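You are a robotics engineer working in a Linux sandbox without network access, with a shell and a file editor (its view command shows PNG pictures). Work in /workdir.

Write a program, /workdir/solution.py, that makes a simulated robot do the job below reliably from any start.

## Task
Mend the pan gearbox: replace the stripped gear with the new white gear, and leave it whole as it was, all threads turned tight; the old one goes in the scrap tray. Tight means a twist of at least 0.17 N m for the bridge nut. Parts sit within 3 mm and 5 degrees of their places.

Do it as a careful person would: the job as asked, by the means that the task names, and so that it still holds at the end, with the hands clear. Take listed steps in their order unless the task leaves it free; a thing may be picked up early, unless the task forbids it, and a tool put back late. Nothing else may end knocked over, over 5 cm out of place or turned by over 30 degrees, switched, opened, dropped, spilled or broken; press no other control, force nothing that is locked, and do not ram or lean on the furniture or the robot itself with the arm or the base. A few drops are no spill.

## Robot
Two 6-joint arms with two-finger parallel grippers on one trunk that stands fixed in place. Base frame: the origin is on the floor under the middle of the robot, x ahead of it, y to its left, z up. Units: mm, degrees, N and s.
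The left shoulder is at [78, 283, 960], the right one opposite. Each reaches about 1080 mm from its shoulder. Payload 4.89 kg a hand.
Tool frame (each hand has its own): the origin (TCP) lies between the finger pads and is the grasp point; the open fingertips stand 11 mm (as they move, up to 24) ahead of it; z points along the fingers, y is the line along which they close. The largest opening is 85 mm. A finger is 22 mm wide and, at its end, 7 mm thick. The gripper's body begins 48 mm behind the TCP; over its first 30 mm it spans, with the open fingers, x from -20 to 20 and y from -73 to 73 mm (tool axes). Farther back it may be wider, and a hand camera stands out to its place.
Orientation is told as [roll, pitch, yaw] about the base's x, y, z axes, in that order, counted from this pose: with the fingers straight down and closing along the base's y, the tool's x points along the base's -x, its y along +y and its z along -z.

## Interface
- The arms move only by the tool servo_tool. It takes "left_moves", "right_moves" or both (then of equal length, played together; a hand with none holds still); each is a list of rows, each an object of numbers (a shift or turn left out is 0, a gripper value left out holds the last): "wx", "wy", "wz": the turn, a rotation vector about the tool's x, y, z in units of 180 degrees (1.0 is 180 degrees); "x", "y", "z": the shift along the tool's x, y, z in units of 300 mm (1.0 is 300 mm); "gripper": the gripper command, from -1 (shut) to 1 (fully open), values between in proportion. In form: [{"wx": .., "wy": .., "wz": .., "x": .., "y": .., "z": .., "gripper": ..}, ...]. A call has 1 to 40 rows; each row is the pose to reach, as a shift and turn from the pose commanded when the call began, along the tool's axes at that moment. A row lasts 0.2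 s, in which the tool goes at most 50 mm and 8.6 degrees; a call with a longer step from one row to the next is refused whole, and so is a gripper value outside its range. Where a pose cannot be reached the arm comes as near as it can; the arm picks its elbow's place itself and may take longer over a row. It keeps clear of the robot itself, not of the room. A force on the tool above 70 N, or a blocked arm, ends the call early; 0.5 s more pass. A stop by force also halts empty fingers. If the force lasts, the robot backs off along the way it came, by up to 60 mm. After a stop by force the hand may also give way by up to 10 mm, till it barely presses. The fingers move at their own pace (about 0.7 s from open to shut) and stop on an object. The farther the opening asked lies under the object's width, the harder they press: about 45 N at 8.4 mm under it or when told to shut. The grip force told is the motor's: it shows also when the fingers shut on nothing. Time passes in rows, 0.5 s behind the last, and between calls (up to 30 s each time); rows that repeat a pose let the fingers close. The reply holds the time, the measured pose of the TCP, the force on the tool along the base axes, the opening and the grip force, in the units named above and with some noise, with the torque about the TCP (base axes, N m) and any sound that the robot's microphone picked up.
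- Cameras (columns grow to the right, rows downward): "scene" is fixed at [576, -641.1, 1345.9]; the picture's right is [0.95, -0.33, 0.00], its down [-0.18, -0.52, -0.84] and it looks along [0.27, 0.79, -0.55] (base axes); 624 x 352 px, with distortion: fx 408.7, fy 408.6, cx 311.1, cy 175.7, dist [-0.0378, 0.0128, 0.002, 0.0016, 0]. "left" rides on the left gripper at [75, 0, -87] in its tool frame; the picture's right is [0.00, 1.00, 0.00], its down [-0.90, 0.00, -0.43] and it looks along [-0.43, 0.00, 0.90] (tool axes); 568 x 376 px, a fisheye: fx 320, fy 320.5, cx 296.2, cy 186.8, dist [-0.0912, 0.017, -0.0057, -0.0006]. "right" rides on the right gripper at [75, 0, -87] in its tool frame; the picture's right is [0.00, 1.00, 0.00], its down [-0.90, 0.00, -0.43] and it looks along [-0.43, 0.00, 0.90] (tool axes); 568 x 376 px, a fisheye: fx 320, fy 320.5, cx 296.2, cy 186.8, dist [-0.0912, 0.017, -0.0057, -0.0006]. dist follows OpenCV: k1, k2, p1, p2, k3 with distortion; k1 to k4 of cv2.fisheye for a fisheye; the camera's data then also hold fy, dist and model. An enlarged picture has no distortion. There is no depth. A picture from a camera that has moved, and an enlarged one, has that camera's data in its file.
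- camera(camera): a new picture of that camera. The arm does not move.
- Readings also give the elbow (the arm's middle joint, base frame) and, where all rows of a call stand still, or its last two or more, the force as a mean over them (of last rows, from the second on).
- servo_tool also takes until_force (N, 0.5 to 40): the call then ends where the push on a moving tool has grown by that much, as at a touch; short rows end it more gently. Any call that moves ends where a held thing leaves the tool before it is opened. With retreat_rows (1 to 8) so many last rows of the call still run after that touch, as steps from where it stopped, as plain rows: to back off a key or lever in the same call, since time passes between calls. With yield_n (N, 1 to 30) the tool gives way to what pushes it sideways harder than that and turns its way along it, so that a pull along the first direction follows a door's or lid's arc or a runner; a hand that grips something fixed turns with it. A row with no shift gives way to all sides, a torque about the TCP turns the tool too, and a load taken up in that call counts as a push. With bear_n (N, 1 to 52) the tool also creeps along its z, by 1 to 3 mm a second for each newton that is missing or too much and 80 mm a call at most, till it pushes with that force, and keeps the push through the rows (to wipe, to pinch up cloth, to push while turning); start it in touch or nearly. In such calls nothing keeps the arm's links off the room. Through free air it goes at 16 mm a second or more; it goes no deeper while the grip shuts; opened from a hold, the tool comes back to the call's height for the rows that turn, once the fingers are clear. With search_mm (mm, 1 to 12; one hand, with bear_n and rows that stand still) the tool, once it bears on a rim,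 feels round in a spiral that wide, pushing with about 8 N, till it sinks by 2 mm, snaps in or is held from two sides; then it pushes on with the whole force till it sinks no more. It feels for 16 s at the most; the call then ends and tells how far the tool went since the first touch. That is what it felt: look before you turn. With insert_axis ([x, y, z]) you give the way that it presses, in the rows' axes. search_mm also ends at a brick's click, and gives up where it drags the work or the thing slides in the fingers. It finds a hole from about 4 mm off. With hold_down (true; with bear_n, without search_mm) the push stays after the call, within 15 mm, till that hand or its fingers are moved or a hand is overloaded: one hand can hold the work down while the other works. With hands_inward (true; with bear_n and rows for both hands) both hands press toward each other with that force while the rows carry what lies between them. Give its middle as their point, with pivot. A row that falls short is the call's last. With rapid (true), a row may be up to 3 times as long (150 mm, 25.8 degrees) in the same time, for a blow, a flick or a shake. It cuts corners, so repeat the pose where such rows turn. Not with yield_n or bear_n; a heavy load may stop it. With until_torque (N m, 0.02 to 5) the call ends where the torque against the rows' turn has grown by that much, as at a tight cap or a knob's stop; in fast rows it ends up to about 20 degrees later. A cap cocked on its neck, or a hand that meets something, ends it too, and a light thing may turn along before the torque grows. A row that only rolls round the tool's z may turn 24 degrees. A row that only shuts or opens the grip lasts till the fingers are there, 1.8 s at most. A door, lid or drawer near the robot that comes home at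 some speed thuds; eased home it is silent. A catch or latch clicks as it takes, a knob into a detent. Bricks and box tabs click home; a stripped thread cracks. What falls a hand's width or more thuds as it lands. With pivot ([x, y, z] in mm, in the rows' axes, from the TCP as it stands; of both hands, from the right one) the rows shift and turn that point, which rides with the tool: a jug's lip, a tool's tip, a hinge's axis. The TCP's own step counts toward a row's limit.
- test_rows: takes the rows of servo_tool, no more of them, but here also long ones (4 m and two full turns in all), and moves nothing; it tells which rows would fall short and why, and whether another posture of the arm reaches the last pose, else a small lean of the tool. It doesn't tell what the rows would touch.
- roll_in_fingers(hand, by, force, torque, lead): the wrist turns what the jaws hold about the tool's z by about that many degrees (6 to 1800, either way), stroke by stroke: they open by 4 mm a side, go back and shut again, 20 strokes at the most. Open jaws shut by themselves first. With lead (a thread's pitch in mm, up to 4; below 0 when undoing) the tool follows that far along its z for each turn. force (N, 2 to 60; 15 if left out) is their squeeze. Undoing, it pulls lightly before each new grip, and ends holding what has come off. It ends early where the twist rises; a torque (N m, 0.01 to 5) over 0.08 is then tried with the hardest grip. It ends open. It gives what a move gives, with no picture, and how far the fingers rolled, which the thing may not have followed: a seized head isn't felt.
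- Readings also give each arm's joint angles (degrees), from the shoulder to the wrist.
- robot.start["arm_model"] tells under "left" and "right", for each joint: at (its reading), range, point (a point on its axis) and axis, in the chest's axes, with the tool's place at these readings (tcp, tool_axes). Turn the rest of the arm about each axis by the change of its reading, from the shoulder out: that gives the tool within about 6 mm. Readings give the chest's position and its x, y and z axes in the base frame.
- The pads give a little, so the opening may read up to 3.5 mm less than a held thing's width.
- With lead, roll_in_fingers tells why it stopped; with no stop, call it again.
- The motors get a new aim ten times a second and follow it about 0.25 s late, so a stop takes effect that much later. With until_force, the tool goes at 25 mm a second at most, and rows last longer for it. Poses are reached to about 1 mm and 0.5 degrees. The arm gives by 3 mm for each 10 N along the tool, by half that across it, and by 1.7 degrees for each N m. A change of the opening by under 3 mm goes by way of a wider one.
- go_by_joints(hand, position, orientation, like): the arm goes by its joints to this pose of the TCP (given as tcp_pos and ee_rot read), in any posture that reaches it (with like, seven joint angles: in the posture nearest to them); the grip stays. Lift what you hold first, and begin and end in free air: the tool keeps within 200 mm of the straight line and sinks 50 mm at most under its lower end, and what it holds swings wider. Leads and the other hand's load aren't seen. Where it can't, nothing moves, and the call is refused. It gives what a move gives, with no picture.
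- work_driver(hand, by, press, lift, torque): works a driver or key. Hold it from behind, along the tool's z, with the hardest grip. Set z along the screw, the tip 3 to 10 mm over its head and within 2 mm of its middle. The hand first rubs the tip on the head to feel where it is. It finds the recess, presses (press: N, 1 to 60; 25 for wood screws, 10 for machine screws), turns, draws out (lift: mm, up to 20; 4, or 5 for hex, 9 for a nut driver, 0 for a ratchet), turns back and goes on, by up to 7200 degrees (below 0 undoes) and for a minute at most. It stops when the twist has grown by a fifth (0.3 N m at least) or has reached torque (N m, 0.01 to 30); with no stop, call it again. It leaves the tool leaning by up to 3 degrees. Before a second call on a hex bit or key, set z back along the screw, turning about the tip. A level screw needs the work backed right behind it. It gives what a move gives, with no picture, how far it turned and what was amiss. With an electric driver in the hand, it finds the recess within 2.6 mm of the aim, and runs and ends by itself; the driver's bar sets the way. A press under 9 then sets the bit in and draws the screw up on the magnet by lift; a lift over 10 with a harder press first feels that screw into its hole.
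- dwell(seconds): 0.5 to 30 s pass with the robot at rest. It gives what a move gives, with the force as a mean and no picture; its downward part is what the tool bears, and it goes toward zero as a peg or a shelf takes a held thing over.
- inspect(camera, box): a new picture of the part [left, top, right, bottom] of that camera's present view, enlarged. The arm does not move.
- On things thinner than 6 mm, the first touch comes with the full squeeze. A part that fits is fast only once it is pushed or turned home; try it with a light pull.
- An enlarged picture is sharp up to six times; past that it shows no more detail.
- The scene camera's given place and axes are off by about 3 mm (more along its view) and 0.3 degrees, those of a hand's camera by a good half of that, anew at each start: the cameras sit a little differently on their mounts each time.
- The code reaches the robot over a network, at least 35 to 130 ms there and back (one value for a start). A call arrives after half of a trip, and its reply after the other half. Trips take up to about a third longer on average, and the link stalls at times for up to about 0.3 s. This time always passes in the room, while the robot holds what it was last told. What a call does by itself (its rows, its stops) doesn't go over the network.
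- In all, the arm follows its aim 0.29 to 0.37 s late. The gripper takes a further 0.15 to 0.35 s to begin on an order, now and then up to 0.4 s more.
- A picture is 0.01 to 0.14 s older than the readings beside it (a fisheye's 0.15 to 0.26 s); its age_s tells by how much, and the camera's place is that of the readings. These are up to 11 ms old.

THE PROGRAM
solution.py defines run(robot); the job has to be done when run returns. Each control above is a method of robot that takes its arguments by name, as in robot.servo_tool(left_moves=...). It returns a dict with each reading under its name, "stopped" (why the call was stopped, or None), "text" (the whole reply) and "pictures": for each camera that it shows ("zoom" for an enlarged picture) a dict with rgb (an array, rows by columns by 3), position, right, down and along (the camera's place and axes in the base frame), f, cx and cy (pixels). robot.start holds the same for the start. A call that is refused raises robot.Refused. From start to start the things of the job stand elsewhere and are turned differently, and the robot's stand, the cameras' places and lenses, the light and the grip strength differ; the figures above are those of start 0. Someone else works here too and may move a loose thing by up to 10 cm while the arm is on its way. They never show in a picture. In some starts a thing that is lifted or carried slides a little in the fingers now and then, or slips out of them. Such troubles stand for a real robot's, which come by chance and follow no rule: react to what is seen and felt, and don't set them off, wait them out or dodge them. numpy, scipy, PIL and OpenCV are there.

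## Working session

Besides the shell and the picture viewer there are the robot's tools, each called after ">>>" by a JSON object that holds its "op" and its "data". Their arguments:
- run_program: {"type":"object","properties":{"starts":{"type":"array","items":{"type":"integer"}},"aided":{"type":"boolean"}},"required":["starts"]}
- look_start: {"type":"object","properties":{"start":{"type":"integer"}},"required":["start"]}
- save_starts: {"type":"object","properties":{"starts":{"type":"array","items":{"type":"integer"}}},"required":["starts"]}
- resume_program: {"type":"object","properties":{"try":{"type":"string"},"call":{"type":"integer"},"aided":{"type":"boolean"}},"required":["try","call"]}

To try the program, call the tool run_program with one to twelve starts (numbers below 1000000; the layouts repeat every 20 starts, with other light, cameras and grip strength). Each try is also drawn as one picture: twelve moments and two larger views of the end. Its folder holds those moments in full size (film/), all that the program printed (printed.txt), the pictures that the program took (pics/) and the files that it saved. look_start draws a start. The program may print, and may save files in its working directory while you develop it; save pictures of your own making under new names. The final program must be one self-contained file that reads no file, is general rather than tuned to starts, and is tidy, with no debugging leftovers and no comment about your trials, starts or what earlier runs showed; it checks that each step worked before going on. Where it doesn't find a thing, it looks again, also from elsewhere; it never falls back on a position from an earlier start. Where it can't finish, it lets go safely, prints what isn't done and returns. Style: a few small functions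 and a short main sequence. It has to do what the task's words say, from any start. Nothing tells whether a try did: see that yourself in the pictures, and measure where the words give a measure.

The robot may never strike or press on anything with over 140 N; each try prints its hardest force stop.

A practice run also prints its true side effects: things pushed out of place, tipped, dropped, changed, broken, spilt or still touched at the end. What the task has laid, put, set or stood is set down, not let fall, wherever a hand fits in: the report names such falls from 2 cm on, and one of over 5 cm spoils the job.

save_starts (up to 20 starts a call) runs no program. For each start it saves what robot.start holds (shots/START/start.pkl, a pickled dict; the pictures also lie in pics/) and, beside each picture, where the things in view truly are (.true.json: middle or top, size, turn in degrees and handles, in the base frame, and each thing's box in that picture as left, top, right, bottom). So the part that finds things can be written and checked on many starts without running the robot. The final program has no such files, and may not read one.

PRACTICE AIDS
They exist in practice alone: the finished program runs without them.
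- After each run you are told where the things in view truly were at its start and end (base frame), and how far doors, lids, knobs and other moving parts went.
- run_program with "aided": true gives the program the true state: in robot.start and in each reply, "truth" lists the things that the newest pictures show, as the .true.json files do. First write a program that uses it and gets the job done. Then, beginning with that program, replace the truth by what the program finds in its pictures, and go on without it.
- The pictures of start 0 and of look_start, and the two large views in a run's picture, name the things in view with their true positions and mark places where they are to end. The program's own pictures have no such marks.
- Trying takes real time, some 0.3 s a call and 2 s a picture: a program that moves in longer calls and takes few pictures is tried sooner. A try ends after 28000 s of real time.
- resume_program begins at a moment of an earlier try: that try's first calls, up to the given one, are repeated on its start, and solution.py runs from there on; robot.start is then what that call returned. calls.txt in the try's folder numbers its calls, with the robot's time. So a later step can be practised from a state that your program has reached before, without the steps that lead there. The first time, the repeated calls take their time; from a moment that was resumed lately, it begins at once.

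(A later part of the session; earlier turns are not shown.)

```bash
cd /workdir/dev; for f in ed.py mk wrap.py drop.py lg exs.py crop.py ds.py t_ex.py t_survey.py; do echo "=== $f"; cat $f; done; ls ../runs | tail -30; nproc
```

```text
=== ed.py
s=open('/workdir/dev/main.py').read()
def rep(a,b):
    global s
    assert s.count(a)==1,(s.count(a),a)
    s=s.replace(a,b)
def between(a,b,new):
    global s
    assert s.count(a)==1,(s.count(a),a)
    i=s.index(a); j=s.index(b,i) if b else len(s)
    s=s[:i]+new+s[j:]
def done(): open('/workdir/dev/main.py','w').write(s)
=== mk
#!/bin/bash
cd /workdir; cat dev/main.py dev/wrap.py > solution.py
[ -n "$1" ] && { echo "NDROPS = $1" >> solution.py; cat dev/drop.py >> solution.py; }
(cd /tmp; python -c "import runpy; runpy.run_path('/workdir/solution.py')")
=== wrap.py


# ================= development wrapper (not part of the final program)
import sys as _sys, time as _time, pickle as _pickle, json as _json, traceback as _tb
np.set_printoptions(suppress=True, precision=1, linewidth=250)
_LOG = open("log.txt", "w", buffering=1)
_S = dict(n=0, truth=[], bench=None, states={}, pics=[], t=0)
def _log(*a): print(*a, file=_LOG)
def _who():
    f, out = _sys._getframe(2), []
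    while f:
        n = f.f_code.co_name
        if n not in ("play", "glide", "inner", "call", "move") and not n.startswith("_"): out.append(n)
        f = f.f_back
    return "<".join(out[:2])
class _Proxy:
    def __init__(s, r): s.r, s.start, s.Refused = r, r.start, r.Refused
    def __getattr__(s, name):
        def call(**k):
            rep = getattr(s.r, name)(**k); _S["n"] += 1; _S["t"] = rep.get("time", _S["t"])
            if name == "servo_tool":
                side = "left" if "left_moves" in k else "right"
                g = lambda x: np.array(rep[f"{side}_{x}"])
                extra = [l[:170] for l in rep["text"].split("\n") if not l.startswith(("left_", "right_", "chest", "time"))]
                _log(f"   {_S['n']} {rep['time']} {side[0]} {_who()} r{len(k[side + '_moves'])}", np.r_[g("tcp_pos"), g("ee_rot")], "F", g("wrist_force"), "Tz", g("torque")[2], "o", g("opening"), g("finger_force"), *extra)
            else:
                _S["truth"] = rep.get("truth") or []
            return rep
        return call
_NAMES = {"bridge": "gearbox bridge", "gearbox": "gearbox frame"}
_HALF = {"turntable hub": 8, "bridge nut": 7, "spacer collar": 7.3, "output gear": 14.4, "bridge": 2.5, "gearbox": 51, "scrap tray": 10}
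def _err(thing, pose):
    c = pose[:3] + thing_axes(pose)[:, 2] * _HALF.get(thing.name, 9)
    T = [t for t in _S["truth"] if t["name"] == _NAMES.get(thing.name, thing.name)]
    if not T: return "no truth"
    t = min(T, key=lambda t: norm(c - t["centre"]))
    return f"err {c - t['centre']} yaw {wrap(pose[5] - t['yaw'], thing.period):.1f} truetilt {t['tilt']}"
def _wrap(owner, name, after=None, before=None):
    f = owner[name] if isinstance(owner, dict) else getattr(owner, name)
    def inner(*a, **k):
        if before: before(*a, **k)
        t = _time.process_time()
        try: r = f(*a, **k)
        except (Mishap, Stuck) as e:
            if name in ("carry", "recover", "survey"):
                _log("!! MISHAP", name, repr(e)); print(_S["n"], name, a[1].name if len(a) > 1 else "", "-", e)
            raise
        if after: after(r, _time.process_time() - t, *a, **k)
        return r
    owner.__setitem__(name, inner) if isinstance(owner, dict) else setattr(owner, name, inner)
def _state(bench, part, target):
    _S["states"][_S["n"]] = dict(things=[(t.pose, t.seated) for t in (bench.frame, bench.tray, *bench.parts)], arm=bench.arm.side,
        arms=[{k: (v["position"] if k == "lens" else v) for k, v in vars(a).items() if k not in ("robot", "reply")} for a in bench.arms], step=len(_S["states"]) + _S.get("step0", 0))
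    _S["states"] = _pickle.loads(_pickle.dumps(_S["states"]))
    _log("== STEP", len(_S["states"]) - 1 + _S.get("step0", 0), "call", _S["n"], part.name, target and target.name)
    _S["bench"] = bench
def _pic(r, t, arm, *a, **k):
    _S["pics"].append(dict(n=_S["n"], side=arm.side, tool=arm.pose, truth=_S["truth"], who=_who(), **{k: v for k, v in r.items() if k != "rgb"}))
_G = globals()
_wrap(_G, "refit", lambda r, t, thing, pics, pose, *a: _log(f"  refit {_S['n']} {_who()} {thing.name} score {r[1]:.2f}", r[0], "moved", (r[0] - pose)[:2], _err(thing, r[0])))
_wrap(_G, "best_lie", lambda r, t, thing, *a, **k: _log(f"  lie {_S['n']} {_who()} {thing.name} score {r[1]:.2f}", r[0], _err(thing, r[0]), f"{t:.1f}s"))
_wrap(Bench, "examine", lambda r, t, b, thing, *a, **k: _log(f"  examine {_S['n']} {thing.name} score {r[1]:.2f}", r[0], _err(thing, r[0]), f"{t:.1f}s"))
_wrap(Bench, "stayed", lambda r, t, b, thing: _log(f"  stayed {_S['n']} {thing.name}", r, f"score {_S['score']:.2f}", _err(thing, thing.pose)))
_wrap(_G, "fit", lambda r, t, *a, **k: _S.update(score=r[1]))
_wrap(Arm, "calibrate", lambda r, t, arm, p: _log("  calibrate", arm.side, arm.lens["position"], _S["score"]))
_wrap(Arm, "look", _pic)
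_wrap(_G, "route", lambda r, t, b, part, *a: _log("= route", part.name, part.pose, "->", r[0], r[1].side, r[2], r[3]))
_wrap(_G, "bring", before=_state)
for _n in ("carry", "recover"): _wrap(_G, _n)
_wrap(Bench, "survey")
#EXTRA
_run = run
def run(robot):
    try: _run(_Proxy(robot))
    except Exception: _tb.print_exc(-3, file=_sys.stdout)
    print("calls", _S["n"], "time", _S["t"])
    _pickle.dump(dict(states=_S["states"], pics=_S["pics"], room=_S["bench"] and np.float16(_S["bench"].room)), open("dev.pkl", "wb"))
=== drop.py
_call0 = _Proxy.__getattr__
def _dropping(s, name):
    call = _call0(s, name)
    if "rng" not in _S:
        _S["rng"] = np.random.default_rng(int(abs(sum(s.start["left_tcp_pos"]) * 10 + s.start["pictures"]["left"]["rgb"].sum())))
        _S["drops"] = set(_S["rng"].choice(16, NDROPS, replace=False).tolist())
    def inner(**k):
        b, step = _S["bench"], len(_S["states"]) - 1
        if name == "servo_tool" and b and b.arm.holding and step in _S["drops"]:
            w = _who()
            if w.startswith("travel") or w.startswith("rise") and _S["rng"].random() < 0.35:
                _S["drops"].remove(step); key = b.arm.side + "_moves"; rows = k[key]
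                for r in rows[_S["rng"].integers(len(rows)):]: r["gripper"] = float(b.arm.read("opening") + 8) / 42.5 - 1
                _log("!! DROP"); print("DROP", end=" "); call(**k)
                return call(**{key: [dict(gripper=-1)]})
        return call(**k)
    return inner
_Proxy.__getattr__ = _dropping
=== lg
#!/bin/bash
# lg dir from to
awk -v a=$2 -v b=$3 '/^   [0-9]/{n=$1} n>=a&&n<=b' runs/$1/log.txt | sed -E 's/(left|right) joints allow[^]]*\]//; s/ +/ /g' | cut -c1-${4:-200}
=== exs.py
import sys,re,glob,numpy as np
for d in sorted(glob.glob(f'runs/{sys.argv[1]}_*')):
    last=None; ok=0
    for l in open(d+'/log.txt'):
        m=re.match(r'  examine (\d+) (.*) score (\S+) \[(.*?)\] err \[(.*?)\] yaw (\S+) truetilt (\S+)',l)
        if not m: continue
        p=np.array(m[4].split(),float); e=np.array(m[5].split(),float); t=np.hypot(*p[3:5]); tt=float(m[7])
        if tt==0 and t==0 and np.linalg.norm(e)<2.5 and float(m[3])>.7: ok+=1; continue
        key=(m[2],round(tt/10),np.linalg.norm(e)>8)
        if key==last: continue
        last=key
        print(d[-2:],m[1],m[2],m[3],p[:3].round().astype(int),'tilt',round(t),'true',m[7],'err',e.round(),'yaw',m[6])
=== crop.py
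import sys; sys.path.insert(0,'/workdir/dev')
from ds import *
ims=[]
for a in sys.argv[3:]:
    s,n,name,half=a.split(','); P={p['n']:p for p in pics(f'runs/{sys.argv[1]}_start{s}')}; p=rgb(P[int(n)])
    T=[t for t in p['truth'] if name in t['name']]; t=min(T,key=lambda t:norm(project(p,np.array(t['centre']))-284)); c=np.array(t['centre'])
    q=project(p,c); k=float(half)*p['f']/norm(c-p['position'])/140
    ims.append(cv2.warpAffine(p['rgb'],np.array([[k,0,q[0]-140*k],[0,k,q[1]-140*k]]),(280,280),flags=cv2.INTER_LINEAR|cv2.WARP_INVERSE_MAP))
sheet(ims,int(sys.argv[2]))
=== ds.py
import sys,glob,pickle,re; sys.path.insert(0,'/workdir/dev')
import numpy as np, cv2
import main as M
from main import *
from vis0 import save
np.set_printoptions(suppress=True,precision=2,linewidth=200)
NAMES={"bridge":"gearbox bridge","gearbox":"gearbox frame"}
HALF={"turntable hub": 8, "bridge nut": 7, "spacer collar": 7.3, "output gear": 14.4, "bridge": 2.5, "gearbox": 51, "scrap tray": 10}
def things(): return {t.name:t for t in (*make_parts(),make_frame(),make_tray())}
def pics(d):
    P=pickle.load(open(d+'/dev.pkl','rb'))['pics']; F=sorted(glob.glob(d+'/pics/*.png'),key=lambda f:int(f.split('/')[-1].split('_')[0]))[3:]
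    assert len(P)==len(F),(d,len(P),len(F))
    for p,f in zip(P,F): p['file']=f
    return P
def rgb(p): return dict(p,rgb=cv2.imread(p['file'])[...,::-1].copy())
def truepose(p,name):
    T=[t for t in p['truth'] if t['name']==NAMES.get(name,name)]
    if not T: return None,None
    t=min(T,key=lambda t:norm(project(p,np.array(t['centre']))-284))
    return np.r_[t['centre'][:2],t['centre'][2]-HALF.get(name,9),0,0,t['yaw']],t['tilt']
def refits(d):
    P={p['n']:p for p in pics(d)}
    for l in open(d+'/log.txt'):
        m=re.match(r'  refit (\d+) (\S+) (.*) score (\S+) \[(.*?)\] moved .*err \[(.*?)\]',l)
        if m: yield dict(p=P[int(m[1])],who=m[2],name=m[3],score=float(m[4]),pose=np.array(m[5].split(),float),err=np.array(m[6].split(),float))
def overlay(p,shape,pose):
    im=p['rgb'].copy(); A=thing_axes(pose); pts=shape[:,:3]@A.T+pose[:3]; s=p['position']-pts
    c=(s*(shape[:,6:9]@A.T)).sum(1)/norm(s); k=(shape[:,9]<c)&(c<shape[:,10]); al=shape[:,3:6]@A.T*.6
    for a,b in zip(project(p,pts-al)[k],project(p,pts+al)[k]): cv2.line(im,tuple(map(int,a)),tuple(map(int,b)),(0,255,0),1)
    return im
def sheet(ims,cols,f='/tmp/m.png',size=None):
    ims=[cv2.resize(i[::-1,::-1],size or ims[0].shape[1::-1],interpolation=cv2.INTER_AREA) for i in ims]
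    while len(ims)%cols: ims.append(ims[0]*0)
    save(f,np.vstack([np.hstack(ims[i:i+cols]) for i in range(0,len(ims),cols)]))
=== t_ex.py
import sys,time; sys.path.insert(0,'/workdir/dev')
from ds import *
T=things(); k=0
for d in sorted(glob.glob('runs/010_*')):
    P=pics(d); idx={p['n']:i for i,p in enumerate(P)}; cnt=0
    for l in open(d+'/log.txt'):
        m=re.match(r'  examine (\d+) (.*gear) score (\S+) \[(.*?)\]',l)
        if not m: continue
        i=idx[int(m[1])]; t=T[m[2]]; g=np.array(m[4].split(),float); tp,tilt=truepose(P[i],m[2])
        there=tp is not None and norm(tp[:2]-g[:2])<30
        cnt+=not there
        if cnt>5 and not there: continue
        k+=1
        if k%2!=int(sys.argv[1]): continue
        ps=[rgb(P[i-1]),rgb(P[i])]; t0=time.process_time()
        c=np.r_[(tp if there else g)[:2]+RANDOM.normal(size=2)*4,749]
        R=[best_lie(t,ps,lying(t,c+RANDOM.normal(size=(n,3))*[7,7,2],f),coarse=(2.5,1.2),fine=(.8,.4)) for f,n in((0,1000),(1,6000))]
        print(there,d[-3:],m[1],m[2][:5],m[3],*[f'{s:.2f} {norm(p[:3]-tp[:3]) if there else 0:.1f} {norm(p[3:5]):.0f}|' for p,s in R],tilt,f'{time.process_time()-t0:.1f}s',flush=True)
=== t_survey.py
import sys,time; sys.path.insert(0,'/workdir/dev')
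from ds import *
from vis0 import load,truths
np.set_printoptions(precision=0)
class R: pass
dirs=sorted(glob.glob('runs/008_*'))+sorted(glob.glob('runs/010_*'))
for d in dirs[int(sys.argv[1])::2]:
    n=int(d.split('start')[1]); T=truths(n); T.setdefault('scrap tray',dict(centre={0:(865,303),12:(882,252),4:(1018,138),5:(924,363),7:(827,130),16:(867,278),19:(930,370)}.get(n%20)))
    r=R(); r.start=pickle.load(open(f'shots/{n%20}/start.pkl','rb')); b=Bench(r)
    ps=[load(sorted(glob.glob(f'{d}/pics/*_{s}.png'))[1]) for s in('left','right')] if '008_' in d else [rgb(p) for p in pics(d)[1:4:2]]
    b.room = 2 * ndimage.distance_transform_edt(bare_board(ps[0]) | bare_board(ps[1])) + 4
    b.middle=np.percentile(TABLE[b.room > 4], (1, 99), 0).mean(0)
    white,*built,hub=b.parts; o=[]; t0=time.process_time()
    for t in (hub,b.tray,white):
        p,s=next(b.candidates(t,ps,b.middle,BOARD_HALF)); o.append(f"{s:.2f} {norm(p[:2]-T[t.name]['centre'][:2]):.0f} {p[:3] if t is white else ''}|")
        b.frame.pose=upright(np.array(T['gearbox frame']['centre']),749,T['gearbox frame']['yaw'])
        for q in (*built,hub): q.seated=True
        b.shift_frame(0)
    print(d,b.middle[:2],*o,round(time.process_time()-t0,1),flush=True)
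008_start14
008_start26
008_start31
008_start34
008_start6
009_start11
010_start1
010_start12
010_start13
010_start15
010_start16
010_start19
010_start2
010_start4
010_start5
010_start7
010_start8
010_start9
011_start20
011_start23
011_start24
011_start25
011_start27
011_start29
011_start30
011_start32
011_start35
011_start37
011_start38
011_start46
2
```

```bash
cd /workdir; dev/mk; dev/lg 011_start35 295 312 230; echo; dev/lg 011_start38 383 405 230
```

```text
 295 568.0 r open<carry r1 [875.7 -34.4 840.1 -0.3 -15.2 44.5] F [-0.2 -0.1 0. ] Tz 0.0 o 29.5 0.1 
 296 569.3 r carry<bring r3 [875.6 -34.5 864.7 -0.3 -15.2 44.5] F [ 0.4 -0.5 -1.2] Tz 0.0 o 29.5 0.0 
 refit 297 confirm<carry white gear score 1.08 [ 879. -31.9 806. 0. 0. -120. ] moved [ 0.2 -0.5] err [ 0. -0.9 0. ] yaw 1.0 truetilt 0
== STEP 9 call 297 spacer collar gearbox
= route spacer collar [1035.2 -64. 748.5 25.3 84. -98.7] -> [ 952. -134. 749. 0. 0. -351.9] right [ 0. 60. 163.2] [ 0. 60. -90.]
 298 570.9 r rise<use r2 [875.2 -34.2 911.9 -0.3 -15.1 44.4] F [ 0.4 -0.3 0.8] Tz 0.01 o 29.5 0.0 
 299 572.4 r travel<pick_up r4 [695.3 -34.2 912.4 -0.4 -15.4 44.4] F [0.7 0. 0.7] Tz -0.02 o 29.5 0.1 
 300 578.0 r travel<pick_up r24 [685.2 -61.4 900.6 0.1 60.2 163.1] F [-0.5 -0.1 0.6] Tz 0.02 o 29.5 0.0 
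 301 580.3 r travel<pick_up r8 [1026.8 -59.8 899.5 0.4 60. 163.3] F [ 0.4 0.1 -0.3] Tz -0.02 o 26.8 0.1 
 302 581.4 r pick_up<carry r6 [1027.2 -60.2 874.6 0. 60.4 163.1] F [-0.6 0.6 0.2] Tz 0.01 o 26.5 0.0 the right forearm leant on something, up to 33 N stops so far: 1 stopped in row 3 (right hand): the arm was blocked (forearm on s
!! MISHAP carry Mishap('the arm was stopped on its way')
 303 582.3 r rise<use r1 [1027.7 -60.2 897.5 0.2 60.2 163.3] F [0.1 0.5 0.7] Tz -0.01 o 26.5 0.0 the right forearm leant on something, up to 9 N stops so far: 1
 304 584.6 r travel<view r8 [686.1 -61.3 897.3 -0.1 60.4 163.2] F [0.2 0.9 0.4] Tz -0.02 o 26.6 0.0 stops so far: 1
 305 591.0 r travel<view r28 [ 697.6 -119.8 953.2 0.1 -9.7 0. ] F [ 1. -0.5 -0.1] Tz 0.01 o 26.6 0.0 stops so far: 1
 306 593.5 r travel<view r9 [ 922.3 -120. 951.2 -0.1 -9.7 0. ] F [-0.2 0.2 0.6] Tz -0.01 o 85.3 0.0 stops so far: 1
 308 595.5 r travel<view r6 [892.9 -10. 952.1 -0.1 -9.7 0. ] F [ 0.2 0.7 -1.2] Tz -0.01 o 85.3 0.1 stops so far: 1
 lie 309 examine<search spacer collar score 0.23 [1046.4 -66.9 736. 0. 0. 77.9] err [ 3.4 -1.9 -2.7] yaw 5.9 truetilt 90 0.8s
 lie 309 examine<search spacer collar score 0.60 [1035.8 -63.8 747.9 25.7 82.5 210. ] err [-0.3 -1. 2.3] yaw 3.0 truetilt 90 0.9s
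 refit 309 examine<search spacer collar score 0.18 [1035.8 -64.4 749. 0. 0. 213. ] moved [ 0. -0.6] err [-7.2 0.6 10.3] yaw 6.0 truetilt 90
 examine 309 spacer collar score 0.60 [1035.8 -63.8 747.9 25.7 82.5 210. ] err [-0.3 -1. 2.3] yaw 3.0 truetilt 90 2.2s
= route spacer collar [1035.8 -63.8 747.9 25.7 82.5 210. ] -> [ 952. -134. 749. 0. 0. -42.7] right [ 0. 60. 162.7] [ 0. 60. -90.]
 310 599.6 r travel<pick_up r5 [697.2 -10.2 950.7 -0.1 -9.9 0. ] F [-0.6 0.2 -0.5] Tz 0.02 o 85.3 0.1 stops so far: 1
 311 605.9 r travel<pick_up r28 [685.3 -61.3 900.8 0.6 59.6 163.3] F [-0.4 0. 0.8] Tz -0.02 o 85.3 0.0 stops so far: 1
 312 608.4 r travel<pick_up r8 [1027.7 -61.1 898.9 0.3 59.5 163. ] F [ 0. -0.7 -0.2] Tz 0.02 o 26.2 0.0 stops so far: 1

 384 687.9 r rise<use r1 [ 811.1 -135.7 909.8 -0.1 -15.1 -15.2] F [-1.1 -0.7 0.4] Tz -0.03 o 28.6 0.2 
 385 689.7 r travel<pick_up r5 [ 703.8 -289.8 910.7 0.2 -0.3 -0.2] F [-0.3 0.3 -0.5] Tz -0.03 o 21.7 0.0 
 386 691.7 r pick_up<carry r6 [ 705.1 -290.8 819.7 0.1 -0.2 -0.2] F [ 0.7 -0.4 0.1] Tz -0.03 o 21.7 0.0 
 refit 387 confirm<pick_up output gear score 1.20 [ 706. -289.9 749. 0. 0. 0. ] moved [-0.1 0.1] err [-0. 0.1 0.4] yaw 0.0 truetilt 0
 388 693.5 r pick_up<carry r2 [ 705. -290. 812.3 0.1 -0.2 -0.2] F [-0.3 0. -0.5] Tz 0.0 o 21.7 0.1 
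 389 695.5 r feel<pick_up r6 [ 705.9 -289.3 788.9 0.1 -0.1 -0.2] F [ 0.9 -0.5 -0.2] Tz 0.02 o 21.7 0.0 
 390 697.1 r shut<pick_up r1 [ 706. -289.3 789. 0. -0.2 -0.2] F [ 0.1 0.4 -0.2] Tz -0.03 o 8.0 35.9 
 391 698.7 r rise<pick_up r3 [ 704.8 -291. 910. 0.1 -0.2 -0.2] F [-0.1 0.4 0.2] Tz 0.01 o 0.0 28.7 
!! MISHAP carry Mishap('it is not in the fingers')
 392 700.5 r travel<view r5 [ 680.8 -345.7 970.3 0. -10.1 -0.1] F [ 0.3 -0.3 -0.1] Tz 0.01 o 85.2 0.1 
 394 702.7 r travel<view r6 [ 682.5 -236.2 972.7 0. -10.1 -0.1] F [-0.3 1.1 -0.3] Tz -0.03 o 85.2 0.1 
 lie 395 examine<search output gear score 1.47 [ 707.1 -290.6 748. 0. 0. 60.6] err [ 1.1 -0.6 -0.6] yaw 0.6 truetilt 0 1.4s
 lie 395 examine<search output gear score 1.28 [ 706.9 -290.6 756.8 -67.3 167.7 163.3] err [ 0.7 -0.7 -20.6] yaw -16.7 truetilt 0 1.6s
 refit 395 examine<search output gear score 1.43 [ 706.7 -290.7 749. 0. 0. 60.4] moved [-0.4 -0. ] err [ 0.7 -0.7 0.4] yaw 0.4 truetilt 0
 examine 395 output gear score 1.43 [ 706.7 -290.7 749. 0. 0. 60.4] err [ 0.7 -0.7 0.4] yaw 0.4 truetilt 0 3.7s
= route output gear [ 706.7 -290.7 749. 0. 0. 60.4] -> [ 840.4 -159.5 824. 0. 0. -45.3] right [0. 0. 0.4] [ 0. 0. -45.3]
 396 708.6 r travel<pick_up r2 [ 706. -293.5 909.3 0. -0.3 0.3] F [-0.1 0.7 0.6] Tz -0.01 o 21.9 0.1 
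 397 710.6 r pick_up<carry r6 [ 706.5 -289.5 819.3 0. -0.1 0.3] F [ 0.2 -0.1 0.2] Tz 0.01 o 21.9 0.0 
 refit 398 confirm<pick_up output gear score 1.18 [ 706.6 -290.6 749. 0. 0. 60.3] moved [-0.1 0.1] err [ 0.6 -0.6 0.4] yaw 0.3 truetilt 0
 399 712.4 r pick_up<carry r2 [ 706.5 -289.2 811.3 0. -0.1 0.3] F [-0.6 -0.4 0.3] Tz 0.01 o 21.9 0.0 
 400 713.6 r settle<pick_up r2 [ 706. -289.9 811.2 0. -0.1 0.3] F [-0.1 -1.3 0. ] Tz 0.02 o 21.9 0.1 
 401 715.7 r feel<pick_up r6 [ 706.6 -290.7 788.8 0. -0.1 0.3] F [-0.9 0.4 -0.5] Tz -0.02 o 21.9 0.1 
 402 717.1 r shut<pick_up r1 [ 706.6 -290.7 788.8 0. -0.1 0.3] F [0.1 0.3 0.6] Tz 0.03 o 8.1 35.6 
 403 718.5 r rise<pick_up r3 [ 706.1 -288.6 910.6 0. -0.2 0.3] F [-0.4 -0.3 0.3] Tz 0.02 o 0.1 28.8 
!! MISHAP carry Mishap('it is not in the fingers')
 404 720.3 r travel<view r5 [ 683.5 -346. 972. -0.1 -10. 0. ] F [ 0.5 0.2 -1. ] Tz -0.02 o 85.1 0.0 
```

>>> {"op": "run_program", "data": {"starts": [100,101,102,104,105,107,108,109,112,113,116,119]}}

```text
start 100: the program ran to its end; ended at 802 s after 454 calls; force stops 0; side effects: none; picture: runs/012_start100/film.png
truly, at the start (base frame, mm): gearbox frame middle [824.0, 29.0, 800.0], turned -62.0 degrees; white gear middle [787.0, -183.0, 758.0], turned -17.0 degrees; black gear middle [822.0, 31.0, 824.0], turned -62.0 degrees; output gear middle [838.0, 1.0, 838.0], turned -62.0 degrees; gearbox bridge middle [824.0, 29.0, 842.0], turned -62.0 degrees; bridge nut middle [784.0, 104.0, 851.0], turned -62.0 degrees; bridge nut middle [863.0, -46.0, 851.0], turned -62.0 degrees; turntable hub middle [838.0, 1.0, 853.0], turned -62.0 degrees; stripped gear middle [807.0, 61.0, 815.0], turned -62.0 degrees; scrap top [865.0, 304.0, 753.0], turned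 -92.0 degrees
truly, at the end (base frame, mm): gearbox frame middle [824.0, 29.0, 800.0], turned -62.0 degrees; white gear middle [807.0, 61.0, 815.0], turned -63.0 degrees; black gear middle [823.0, 31.0, 824.0], turned -63.0 degrees; output gear middle [838.0, 2.0, 838.0], turned -62.0 degrees; gearbox bridge middle [825.0, 29.0, 842.0], turned -62.0 degrees; bridge nut middle [785.0, 104.0, 851.0], turned -54.0 degrees; bridge nut middle [864.0, -47.0, 851.0], turned -53.0 degrees; turntable hub middle [838.0, 2.0, 853.0], turned -62.0 degrees; stripped gear middle [864.0, 303.0, 762.0], turned -31.0 degrees; scrap top [865.0, 304.0, 753.0], turned -92.0 degrees
calls 454 time 802.2

start 101: the program ran to its end; ended at 923 s after 510 calls; force stops 1, the hardest at 70 N; side effects: none; picture: runs/012_start101/film.png
truly, at the start (base frame, mm): gearbox frame middle [859.0, 157.0, 800.0], turned -89.0 degrees; white gear middle [918.0, -85.0, 758.0], turned 97.0 degrees; black gear middle [859.0, 160.0, 824.0], turned -89.0 degrees; output gear middle [859.0, 126.0, 838.0], turned -89.0 degrees; gearbox bridge middle [859.0, 157.0, 842.0], turned -89.0 degrees; bridge nut middle [857.0, 242.0, 851.0], turned -89.0 degrees; bridge nut middle [860.0, 72.0, 851.0], turned -89.0 degrees; turntable hub middle [859.0, 126.0, 853.0], turned -89.0 degrees; stripped gear middle [858.0, 193.0, 815.0], turned -89.0 degrees; scrap top [836.0, 363.0, 753.0], turned -80.0 degrees; scrap tray middle [836.0, 363.0, 759.0], turned -80.0 degrees
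truly, at the end (base frame, mm): gearbox frame middle [859.0, 157.0, 800.0], turned -89.0 degrees; white gear middle [859.0, 194.0, 815.0], turned 31.0 degrees; spacer collar middle [859.0, 194.0, 831.0], turned 6.0 degrees; black gear middle [860.0, 160.0, 824.0], turned -92.0 degrees; output gear middle [860.0, 126.0, 838.0], turned -90.0 degrees; gearbox bridge middle [860.0, 158.0, 842.0], turned -89.0 degrees; bridge nut middle [858.0, 242.0, 851.0], turned -39.0 degrees; bridge nut middle [861.0, 72.0, 851.0], turned -82.0 degrees; turntable hub middle [860.0, 126.0, 853.0], turned -89.0 degrees; stripped gear middle [837.0, 364.0, 762.0], turned -31.0 degrees; scrap top [836.0, 363.0, 753.0], turned -80.0 degrees; gearbox project board middle [803.0, 184.0, 748.0], turned -96.0 degrees
276 carry spacer collar - it is not where it was
calls 510 time 922.6

start 102: the program ran to its end; ended at 1147 s after 650 calls; force stops 0; side effects: none; picture: runs/012_start102/film.png
truly, at the start (base frame, mm): gearbox frame middle [849.0, -95.0, 800.0], turned -129.0 degrees; white gear middle [928.0, -284.0, 758.0], turned -6.0 degrees; black gear middle [851.0, -93.0, 824.0], turned -129.0 degrees; output gear middle [830.0, -119.0, 838.0], turned -129.0 degrees; gearbox bridge middle [849.0, -95.0, 842.0], turned -129.0 degrees; bridge nut middle [903.0, -29.0, 851.0], turned -129.0 degrees; bridge nut middle [796.0, -161.0, 851.0], turned -129.0 degrees; turntable hub middle [830.0, -119.0, 853.0], turned -129.0 degrees; stripped gear middle [872.0, -67.0, 815.0], turned -129.0 degrees; scrap top [806.0, 129.0, 753.0], turned 148.0 degrees; scrap tray middle [806.0, 129.0, 759.0], turned 148.0 degrees; gearbox project board middle [826.0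, -43.0, 748.0], turned -92.0 degrees
truly, at the end (base frame, mm): gearbox frame middle [849.0, -95.0, 800.0], turned -129.0 degrees; white gear middle [871.0, -66.0, 815.0], turned 51.0 degrees; black gear middle [850.0, -92.0, 824.0], turned -129.0 degrees; output gear middle [829.0, -119.0, 838.0], turned -129.0 degrees; gearbox bridge middle [848.0, -94.0, 842.0], turned -129.0 degrees; bridge nut middle [902.0, -28.0, 851.0], turned -150.0 degrees; bridge nut middle [795.0, -161.0, 851.0], turned -83.0 degrees; turntable hub middle [829.0, -119.0, 853.0], turned -129.0 degrees; stripped gear middle [806.0, 128.0, 762.0], turned -149.0 degrees; scrap top [806.0, 129.0, 753.0], turned 148.0 degrees
299 carry white gear - it is not where it was
calls 650 time 1147.3

start 104: the program ran to its end; ended at 1057 s after 555 calls; force stops 0; side effects: none; picture: runs/012_start104/film.png
truly, at the start (base frame, mm): gearbox frame middle [893.0, -181.0, 800.0], turned -108.0 degrees; white gear middle [873.0, -5.0, 758.0], turned -177.0 degrees; black gear middle [894.0, -178.0, 824.0], turned -108.0 degrees; output gear middle [883.0, -210.0, 838.0], turned -108.0 degrees; gearbox bridge middle [893.0, -181.0, 842.0], turned -108.0 degrees; bridge nut middle [920.0, -100.0, 851.0], turned -108.0 degrees; bridge nut middle [866.0, -261.0, 851.0], turned -108.0 degrees; turntable hub middle [883.0, -210.0, 853.0], turned -108.0 degrees; stripped gear middle [904.0, -146.0, 815.0], turned -108.0 degrees; scrap top [1018.0, 138.0, 753.0], turned -93.0 degrees
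truly, at the end (base frame, mm): gearbox frame middle [893.0, -179.0, 800.0], turned -108.0 degrees; white gear middle [904.0, -144.0, 815.0], turned -108.0 degrees; black gear middle [893.0, -177.0, 824.0], turned -108.0 degrees; output gear middle [883.0, -209.0, 838.0], turned -109.0 degrees; gearbox bridge middle [892.0, -179.0, 842.0], turned -108.0 degrees; bridge nut middle [919.0, -99.0, 851.0], turned -18.0 degrees; bridge nut middle [866.0, -260.0, 851.0], turned -45.0 degrees; turntable hub middle [883.0, -209.0, 853.0], turned -108.0 degrees; stripped gear middle [1016.0, 141.0, 762.0], turned -42.0 degrees; scrap top [1018.0, 138.0, 753.0], turned -93.0 degrees
calls 555 time 1057.3

start 105: the program ran to its end; ended at 860 s after 507 calls; force stops 0; side effects: none; picture: runs/012_start105/film.png
truly, at the start (base frame, mm): gearbox frame middle [876.0, 164.0, 800.0], turned -97.0 degrees; white gear middle [900.0, -69.0, 758.0], turned -95.0 degrees; black gear middle [876.0, 167.0, 824.0], turned -97.0 degrees; output gear middle [872.0, 134.0, 838.0], turned -97.0 degrees; gearbox bridge middle [876.0, 164.0, 842.0], turned -97.0 degrees; bridge nut middle [885.0, 249.0, 851.0], turned -97.0 degrees; bridge nut middle [866.0, 80.0, 851.0], turned -97.0 degrees; turntable hub middle [872.0, 134.0, 853.0], turned -97.0 degrees; stripped gear middle [880.0, 201.0, 815.0], turned -97.0 degrees; scrap top [924.0, 363.0, 753.0], turned -95.0 degrees
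truly, at the end (base frame, mm): gearbox frame middle [875.0, 165.0, 800.0], turned -97.0 degrees; white gear middle [880.0, 201.0, 815.0], turned -36.0 degrees; spacer collar middle [880.0, 201.0, 831.0], turned -97.0 degrees; black gear middle [876.0, 168.0, 824.0], turned -97.0 degrees; output gear middle [872.0, 134.0, 838.0], turned -97.0 degrees; gearbox bridge middle [876.0, 164.0, 842.0], turned -97.0 degrees; bridge nut middle [885.0, 249.0, 851.0], turned -79.0 degrees; bridge nut middle [866.0, 80.0, 851.0], turned -80.0 degrees; turntable hub middle [872.0, 134.0, 853.0], turned -97.0 degrees; stripped gear middle [921.0, 364.0, 762.0], turned -149.0 degrees; scrap top [924.0, 363.0, 753.0], turned -95.0 degrees
calls 507 time 859.6

start 107: the program ran to its end; ended at 802 s after 481 calls; force stops 0; side effects: none; picture: runs/012_start107/film.png
truly, at the start (base frame, mm): gearbox frame middle [828.0, -63.0, 800.0], turned -59.0 degrees; white gear middle [861.0, -300.0, 758.0], turned 54.0 degrees; black gear middle [826.0, -61.0, 824.0], turned -59.0 degrees; output gear middle [843.0, -90.0, 838.0], turned -59.0 degrees; gearbox bridge middle [828.0, -63.0, 842.0], turned -59.0 degrees; bridge nut middle [784.0, 10.0, 851.0], turned -59.0 degrees; bridge nut middle [871.0, -136.0, 851.0], turned -59.0 degrees; turntable hub middle [843.0, -90.0, 853.0], turned -59.0 degrees; stripped gear middle [809.0, -32.0, 815.0], turned -59.0 degrees; scrap top [827.0, 130.0, 753.0], turned -162.0 degrees; scrap tray middle [827.0, 130.0, 759.0], turned -162.0 degrees
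truly, at the end (base frame, mm): gearbox frame middle [827.0, -63.0, 800.0], turned -60.0 degrees; white gear middle [809.0, -32.0, 815.0], turned 0.0 degrees; spacer collar middle [809.0, -31.0, 831.0], turned -59.0 degrees; black gear middle [826.0, -60.0, 824.0], turned -59.0 degrees; output gear middle [843.0, -89.0, 838.0], turned -64.0 degrees; gearbox bridge middle [827.0, -63.0, 842.0], turned -60.0 degrees; bridge nut middle [784.0, 10.0, 851.0], turned -80.0 degrees; bridge nut middle [870.0, -136.0, 851.0], turned -4.0 degrees; turntable hub middle [843.0, -89.0, 853.0], turned -59.0 degrees; stripped gear middle [827.0, 130.0, 762.0], turned -30.0 degrees; scrap top [828.0, 130.0, 753.0], turned -162.0 degrees
calls 481 time 802.1

start 108: the program ran to its end; ended at 821 s after 438 calls; force stops 0; side effects: none; picture: runs/012_start108/film.png
truly, at the start (base frame, mm): gearbox frame middle [848.0, -98.0, 800.0], turned -99.0 degrees; white gear middle [961.0, -289.0, 758.0], turned 34.0 degrees; black gear middle [849.0, -95.0, 824.0], turned -99.0 degrees; output gear middle [844.0, -128.0, 838.0], turned -99.0 degrees; gearbox bridge middle [848.0, -98.0, 842.0], turned -99.0 degrees; bridge nut middle [861.0, -14.0, 851.0], turned -99.0 degrees; bridge nut middle [836.0, -182.0, 851.0], turned -99.0 degrees; turntable hub middle [844.0, -128.0, 853.0], turned -99.0 degrees; stripped gear middle [854.0, -62.0, 815.0], turned -99.0 degrees; scrap top [859.0, 127.0, 753.0], turned -40.0 degrees
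truly, at the end (base frame, mm): gearbox frame middle [848.0, -97.0, 800.0], turned -99.0 degrees; white gear middle [853.0, -62.0, 815.0], turned 84.0 degrees; black gear middle [848.0, -94.0, 824.0], turned -98.0 degrees; output gear middle [843.0, -128.0, 838.0], turned -99.0 degrees; gearbox bridge middle [848.0, -98.0, 842.0], turned -98.0 degrees; bridge nut middle [861.0, -13.0, 851.0], turned -103.0 degrees; bridge nut middle [836.0, -181.0, 851.0], turned -94.0 degrees; turntable hub middle [843.0, -128.0, 853.0], turned -98.0 degrees; stripped gear middle [859.0, 128.0, 762.0], turned -119.0 degrees; scrap top [859.0, 127.0, 753.0], turned -40.0 degrees
149 carry output gear - it is not in the fingers
calls 438 time 821.3

start 109: the program ran to its end; ended at 804 s after 448 calls; force stops 0; side effects: none; picture: runs/012_start109/film.png
truly, at the start (base frame, mm): gearbox frame middle [861.0, 21.0, 800.0], turned -87.0 degrees; white gear middle [922.0, -137.0, 758.0], turned 76.0 degrees; black gear middle [861.0, 24.0, 824.0], turned -87.0 degrees; output gear middle [862.0, -10.0, 838.0], turned -87.0 degrees; gearbox bridge middle [861.0, 21.0, 842.0], turned -87.0 degrees; bridge nut middle [857.0, 106.0, 851.0], turned -87.0 degrees; bridge nut middle [865.0, -64.0, 851.0], turned -87.0 degrees; turntable hub middle [862.0, -10.0, 853.0], turned -87.0 degrees; stripped gear middle [859.0, 57.0, 815.0], turned -87.0 degrees; scrap top [879.0, 301.0, 753.0], turned -92.0 degrees
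truly, at the end (base frame, mm): gearbox frame middle [861.0, 21.0, 800.0], turned -87.0 degrees; white gear middle [860.0, 58.0, 815.0], turned 153.0 degrees; black gear middle [862.0, 24.0, 824.0], turned -87.0 degrees; output gear middle [863.0, -10.0, 838.0], turned -87.0 degrees; gearbox bridge middle [861.0, 22.0, 842.0], turned -87.0 degrees; bridge nut middle [857.0, 106.0, 851.0], turned -80.0 degrees; bridge nut middle [866.0, -63.0, 851.0], turned -57.0 degrees; turntable hub middle [863.0, -10.0, 853.0], turned -87.0 degrees; stripped gear middle [877.0, 302.0, 762.0], turned -30.0 degrees; scrap top [879.0, 301.0, 753.0], turned -92.0 degrees
356 carry bridge nut - it is not where it was
calls 448 time 804.2

start 112: the program ran to its end; ended at 1100 s after 596 calls; force stops 0; side effects: none; picture: runs/012_start112/film.png
truly, at the start (base frame, mm): gearbox frame middle [882.0, 69.0, 800.0], turned -86.0 degrees; white gear middle [934.0, -256.0, 758.0], turned 167.0 degrees; black gear middle [882.0, 71.0, 824.0], turned -86.0 degrees; output gear middle [884.0, 38.0, 838.0], turned -86.0 degrees; gearbox bridge middle [882.0, 69.0, 842.0], turned -86.0 degrees; bridge nut middle [876.0, 153.0, 851.0], turned -86.0 degrees; bridge nut middle [888.0, -16.0, 851.0], turned -86.0 degrees; turntable hub middle [884.0, 38.0, 853.0], turned -86.0 degrees; stripped gear middle [879.0, 105.0, 815.0], turned -86.0 degrees; scrap top [881.0, 254.0, 753.0], turned -91.0 degrees; scrap tray middle [881.0, 254.0, 759.0], turned -91.0 degrees
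truly, at the end (base frame, mm): gearbox frame middle [882.0, 68.0, 800.0], turned -86.0 degrees; white gear middle [880.0, 104.0, 815.0], turned 94.0 degrees; black gear middle [882.0, 70.0, 824.0], turned -88.0 degrees; output gear middle [884.0, 37.0, 838.0], turned -86.0 degrees; gearbox bridge middle [883.0, 68.0, 842.0], turned -86.0 degrees; bridge nut middle [877.0, 153.0, 851.0], turned -25.0 degrees; bridge nut middle [888.0, -17.0, 851.0], turned -33.0 degrees; turntable hub middle [884.0, 37.0, 853.0], turned -86.0 degrees; stripped gear middle [880.0, 255.0, 762.0], turned -30.0 degrees; scrap top [881.0, 254.0, 753.0], turned -91.0 degrees
342 carry black gear - it is not in the fingers
calls 596 time 1100.2

start 113: the program ran to its end; ended at 887 s after 526 calls; force stops 0; side effects: none; picture: runs/012_start113/film.png
truly, at the start (base frame, mm): gearbox frame middle [831.0, -29.0, 800.0], turned -119.0 degrees; white gear middle [993.0, -168.0, 754.0], turned 92.0 degrees; black gear middle [832.0, -26.0, 824.0], turned -119.0 degrees; output gear middle [816.0, -56.0, 838.0], turned -119.0 degrees; gearbox bridge middle [831.0, -29.0, 842.0], turned -119.0 degrees; bridge nut middle [872.0, 46.0, 851.0], turned -119.0 degrees; bridge nut middle [790.0, -103.0, 851.0], turned -119.0 degrees; turntable hub middle [816.0, -56.0, 853.0], turned -119.0 degrees; stripped gear middle [848.0, 3.0, 815.0], turned -119.0 degrees; scrap top [906.0, 262.0, 753.0], turned -93.0 degrees; gearbox project board middle [829.0, 10.0, 748.0], turned -93.0 degrees
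truly, at the end (base frame, mm): gearbox frame middle [830.0, -28.0, 800.0], turned -119.0 degrees; white gear middle [848.0, 4.0, 815.0], turned 122.0 degrees; black gear middle [832.0, -25.0, 824.0], turned -118.0 degrees; output gear middle [816.0, -55.0, 838.0], turned -118.0 degrees; gearbox bridge middle [831.0, -28.0, 842.0], turned -118.0 degrees; bridge nut middle [871.0, 47.0, 851.0], turned -87.0 degrees; bridge nut middle [790.0, -103.0, 851.0], turned -91.0 degrees; turntable hub middle [816.0, -55.0, 853.0], turned -118.0 degrees; stripped gear middle [906.0, 262.0, 762.0], turned -148.0 degrees; scrap top [906.0, 262.0, 753.0], turned -93.0 degrees
145 carry bridge - it is not in the fingers
351 carry bridge - it is not where it was
calls 526 time 887.2

start 116: the program ran to its end; ended at 857 s after 495 calls; force stops 0; side effects: none; picture: runs/012_start116/film.png
truly, at the start (base frame, mm): gearbox frame middle [804.0, 78.0, 800.0], turned -91.0 degrees; white gear middle [843.0, -142.0, 758.0], turned -26.0 degrees; black gear middle [804.0, 81.0, 824.0], turned -91.0 degrees; output gear middle [804.0, 47.0, 838.0], turned -91.0 degrees; gearbox bridge middle [804.0, 78.0, 842.0], turned -91.0 degrees; bridge nut middle [806.0, 163.0, 851.0], turned -91.0 degrees; bridge nut middle [803.0, -7.0, 851.0], turned -91.0 degrees; turntable hub middle [804.0, 47.0, 853.0], turned -91.0 degrees; stripped gear middle [805.0, 114.0, 815.0], turned -91.0 degrees; scrap top [867.0, 278.0, 753.0], turned -89.0 degrees; scrap tray middle [867.0, 278.0, 759.0], turned -89.0 degrees; gearbox project board middle [805.0, 22.0, 748.0], turned -89.0 degrees
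truly, at the end (base frame, mm): gearbox frame middle [805.0, 78.0, 800.0], turned -91.0 degrees; white gear middle [806.0, 114.0, 815.0], turned 89.0 degrees; spacer collar middle [805.0, 114.0, 831.0], turned -123.0 degrees; black gear middle [805.0, 81.0, 824.0], turned 149.0 degrees; output gear middle [804.0, 46.0, 838.0], turned -92.0 degrees; gearbox bridge middle [805.0, 78.0, 842.0], turned -91.0 degrees; bridge nut middle [806.0, 163.0, 851.0], turned -42.0 degrees; bridge nut middle [804.0, -7.0, 851.0], turned -106.0 degrees; turntable hub middle [804.0, 46.0, 853.0], turned -91.0 degrees; stripped gear middle [866.0, 279.0, 762.0], turned -149.0 degrees; scrap top [867.0, 278.0, 753.0], turned -89.0 degrees
269 carry black gear - it is not where it was
calls 495 time 856.8

start 119: the program ran to its end; ended at 865 s after 510 calls; force stops 0; side effects: none; picture: runs/012_start119/film.png
truly, at the start (base frame, mm): gearbox frame middle [868.0, 177.0, 800.0], turned -69.0 degrees; white gear middle [920.0, -113.0, 758.0], turned -128.0 degrees; black gear middle [867.0, 180.0, 824.0], turned -69.0 degrees; output gear middle [879.0, 148.0, 838.0], turned -69.0 degrees; gearbox bridge middle [868.0, 177.0, 842.0], turned -69.0 degrees; bridge nut middle [838.0, 257.0, 851.0], turned -69.0 degrees; bridge nut middle [898.0, 98.0, 851.0], turned -69.0 degrees; turntable hub middle [879.0, 148.0, 853.0], turned -69.0 degrees; stripped gear middle [855.0, 212.0, 815.0], turned -69.0 degrees; scrap top [930.0, 370.0, 753.0], turned -95.0 degrees
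truly, at the end (base frame, mm): gearbox frame middle [869.0, 178.0, 800.0], turned -69.0 degrees; white gear middle [856.0, 213.0, 815.0], turned 171.0 degrees; spacer collar middle [856.0, 212.0, 831.0], turned -68.0 degrees; black gear middle [868.0, 181.0, 824.0], turned -76.0 degrees; output gear middle [880.0, 150.0, 838.0], turned -70.0 degrees; gearbox bridge middle [868.0, 178.0, 842.0], turned -70.0 degrees; bridge nut middle [839.0, 258.0, 851.0], turned -10.0 degrees; bridge nut middle [899.0, 99.0, 851.0], turned -53.0 degrees; turntable hub middle [880.0, 150.0, 853.0], turned -70.0 degrees; stripped gear middle [929.0, 373.0, 762.0], turned -32.0 degrees; scrap top [930.0, 370.0, 753.0], turned -95.0 degrees
322 carry bridge - it is not in the fingers
345 carry bridge nut - it is not where it was
calls 510 time 865.0
```

```bash
cd /workdir; ls runs/012_start101; for d in runs/012_*; do echo -n "$d: "; grep -E "is_tight|snap" $d/log.txt | awk '{for(i=1;i<=NF;i++) if($i=="Tz") printf "%s ", $(i+1); if($0~/snap/) printf "(snap)"}'; echo; done; grep -n -E "70 N|force on|leant|blocked" runs/012_*/log.txt | sed -E 's/ +/ /g' | cut -c1-330 | head
```

```text
calls.txt
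dev.pkl
film
film.png
log.txt
pics
printed.txt
solution.py
runs/012_start100: -0.02 0.15 0.19 0.26 0.26 0.29 0.12 0.1 0.21 0.25 0.26 0.35 0.0 (snap)
runs/012_start101: 0.3 0.07 0.15 0.33 0.28 0.3 0.21 0.22 0.2 0.29 0.3 0.37 -0.01 (snap)
runs/012_start102: 0.21 0.21 0.27 0.29 0.3 0.34 0.29 0.2 0.27 0.36 0.28 0.26 0.02 (snap)
runs/012_start104: 0.25 0.19 0.25 0.31 0.35 0.43 0.21 0.24 0.13 0.08 0.35 0.33 0.01 (snap)
runs/012_start105: 0.23 0.25 0.3 0.28 0.27 0.23 0.16 0.09 0.18 0.19 0.28 0.31 0.0 (snap)
runs/012_start107: 0.09 0.11 0.11 0.1 0.11 0.09 0.14 0.17 0.28 0.26 0.31 0.3 0.16 0.22 0.2 0.32 0.26 0.27 0.01 (snap)
runs/012_start108: 0.05 0.07 0.12 0.14 0.2 0.13 0.16 0.23 0.24 0.26 0.22 0.29 0.06 0.1 0.14 0.21 0.23 0.31 0.01 (snap)
runs/012_start109: 0.1 0.11 0.18 0.2 0.25 0.31 0.09 0.11 0.21 0.21 0.27 0.29 0.0 (snap)
runs/012_start112: 0.2 0.21 0.27 0.25 0.23 0.15 0.36 0.29 0.29 0.27 0.28 0.24 -0.02 (snap)
runs/012_start113: 0.21 0.26 0.28 0.28 0.3 0.29 0.2 0.22 0.2 0.22 0.25 0.25 0.01 (snap)
runs/012_start116: 0.25 0.33 0.34 0.37 0.31 0.27 0.02 0.12 0.09 0.1 0.12 0.1 0.13 0.14 0.22 0.32 0.26 0.35 -0.02 (snap)
runs/012_start119: 0.15 0.18 0.23 0.23 0.33 0.39 0.18 0.23 0.17 0.3 0.34 0.31 -0.01 (snap)
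runs/012_start100/log.txt:38: 31 57.2 r feel<set_down r13 [ 886.2 -128.4 772.9 0. 0.1 -14.7] F [ 0.1 0.4 -0.7] Tz 0.0 o 33.8 40.8 right joints allow a turn about the tool's z of: [150.0, -200.0] stopped in row 10 (right hand): the force on the tool changed by as much as was asked; the commanded pose now lies on the row's line, a
runs/012_start100/log.txt:84: 75 152.6 r feel<set_down r13 [ 855.6 -170.4 773.7 0.1 -0.1 0.2] F [1.1 0.7 0.4] Tz 0.05 o 25.1 41.2 right joints allow a turn about the tool's z of: [160.0, -180.0] stopped in row 10 (right hand): the force on the tool changed by as much as was asked; the commanded pose now lies on the row's line, a
runs/012_start100/log.txt:134: 123 257.7 l feel<set_down r13 [741.4 172.2 774.4 -0.2 0. 0.1] F [ 0.1 -0.5 0.8] Tz 0.0 o 24.3 41.1 left joints allow a turn about the tool's z of: [180.0, -160.0] stopped in row 10 (left hand): the force on the tool changed by as much as was asked; the commanded pose now lies on the row's line, as 
runs/012_start100/log.txt:151: 138 279.0 l feel<set_down r13 [753.1 -93. 772.5 -0.1 0. -30.2] F [-0.2 -0.7 1.5] Tz 0.04 o 29.7 41.1 left joints allow a turn about the tool's z of: [170.0, -170.0] stopped in row 9 (left hand): the force on the tool changed by as much as was asked; the commanded pose now lies on the row's line, as
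runs/012_start100/log.txt:169: 154 302.1 l feel<set_down r13 [892.3 147.9 789.5 0.2 0. -0.2] F [-1.3 -0.1 0.1] Tz 0.01 o 8.1 40.9 left joints allow a turn about the tool's z of: [180.0, -160.0] stopped in row 11 (left hand): the force on the tool changed by as much as was asked; the commanded pose now lies on the row's line, as 
runs/012_start100/log.txt:190: 173 328.3 l feel<set_down r13 [689.5 45.8 782.2 0.3 -0.1 0.3] F [-0.6 0. 0.3] Tz -0.02 o 16.2 41.2 left joints allow a turn about the tool's z of: [190.0, -150.0] stopped in row 10 (left hand): the force on the tool changed by as much as was asked; the commanded pose now lies on the row's line, as 
runs/012_start100/log.txt:209: 190 352.4 l feel<set_down r13 [783.3 195.8 774.3 -0.2 0. -0.4] F [1.9 0.4 0.5] Tz 0.05 o 12.8 40.3 left joints allow a turn about the tool's z of: [180.0, -160.0] stopped in row 10 (left hand): the force on the tool changed by as much as was asked; the commanded pose now lies on the row's line, as 
runs/012_start100/log.txt:227: 206 374.7 l feel<set_down r13 [864.5 302.8 786.4 0.1 0. -0.2] F [ 0.3 -0.1 0.4] Tz 0.02 o 16.6 40.5 left joints allow a turn about the tool's z of: [170.0, -170.0] stopped in row 9 (left hand): the force on the tool changed by as much as was asked; the commanded pose now lies on the row's line, as 
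runs/012_start100/log.txt:249: 226 407.1 r feel<meet r18 [807.6 61.1 853.2 -0.1 0.3 -32.3] F [-3. 0.3 -2.2] Tz -0.01 o 16.3 40.7 right joints allow a turn about the tool's z of: [110.0, -230.0] stopped in row 12 (right hand): the force on the tool changed by as much as was asked; the commanded pose now lies on the row's line, as
runs/012_start100/log.txt:274: 249 451.7 l feel<meet r11 [807.2 60.5 849.5 -0.2 0. -47.6] F [ 0.5 -0.4 0.3] Tz 0.01 o 12.8 41.1 left joints allow a turn about the tool's z of: [140.0, -200.0] stopped in row 11 (left hand): the force on the tool changed by as much as was asked; the commanded pose now lies on the row's line, as fa
```

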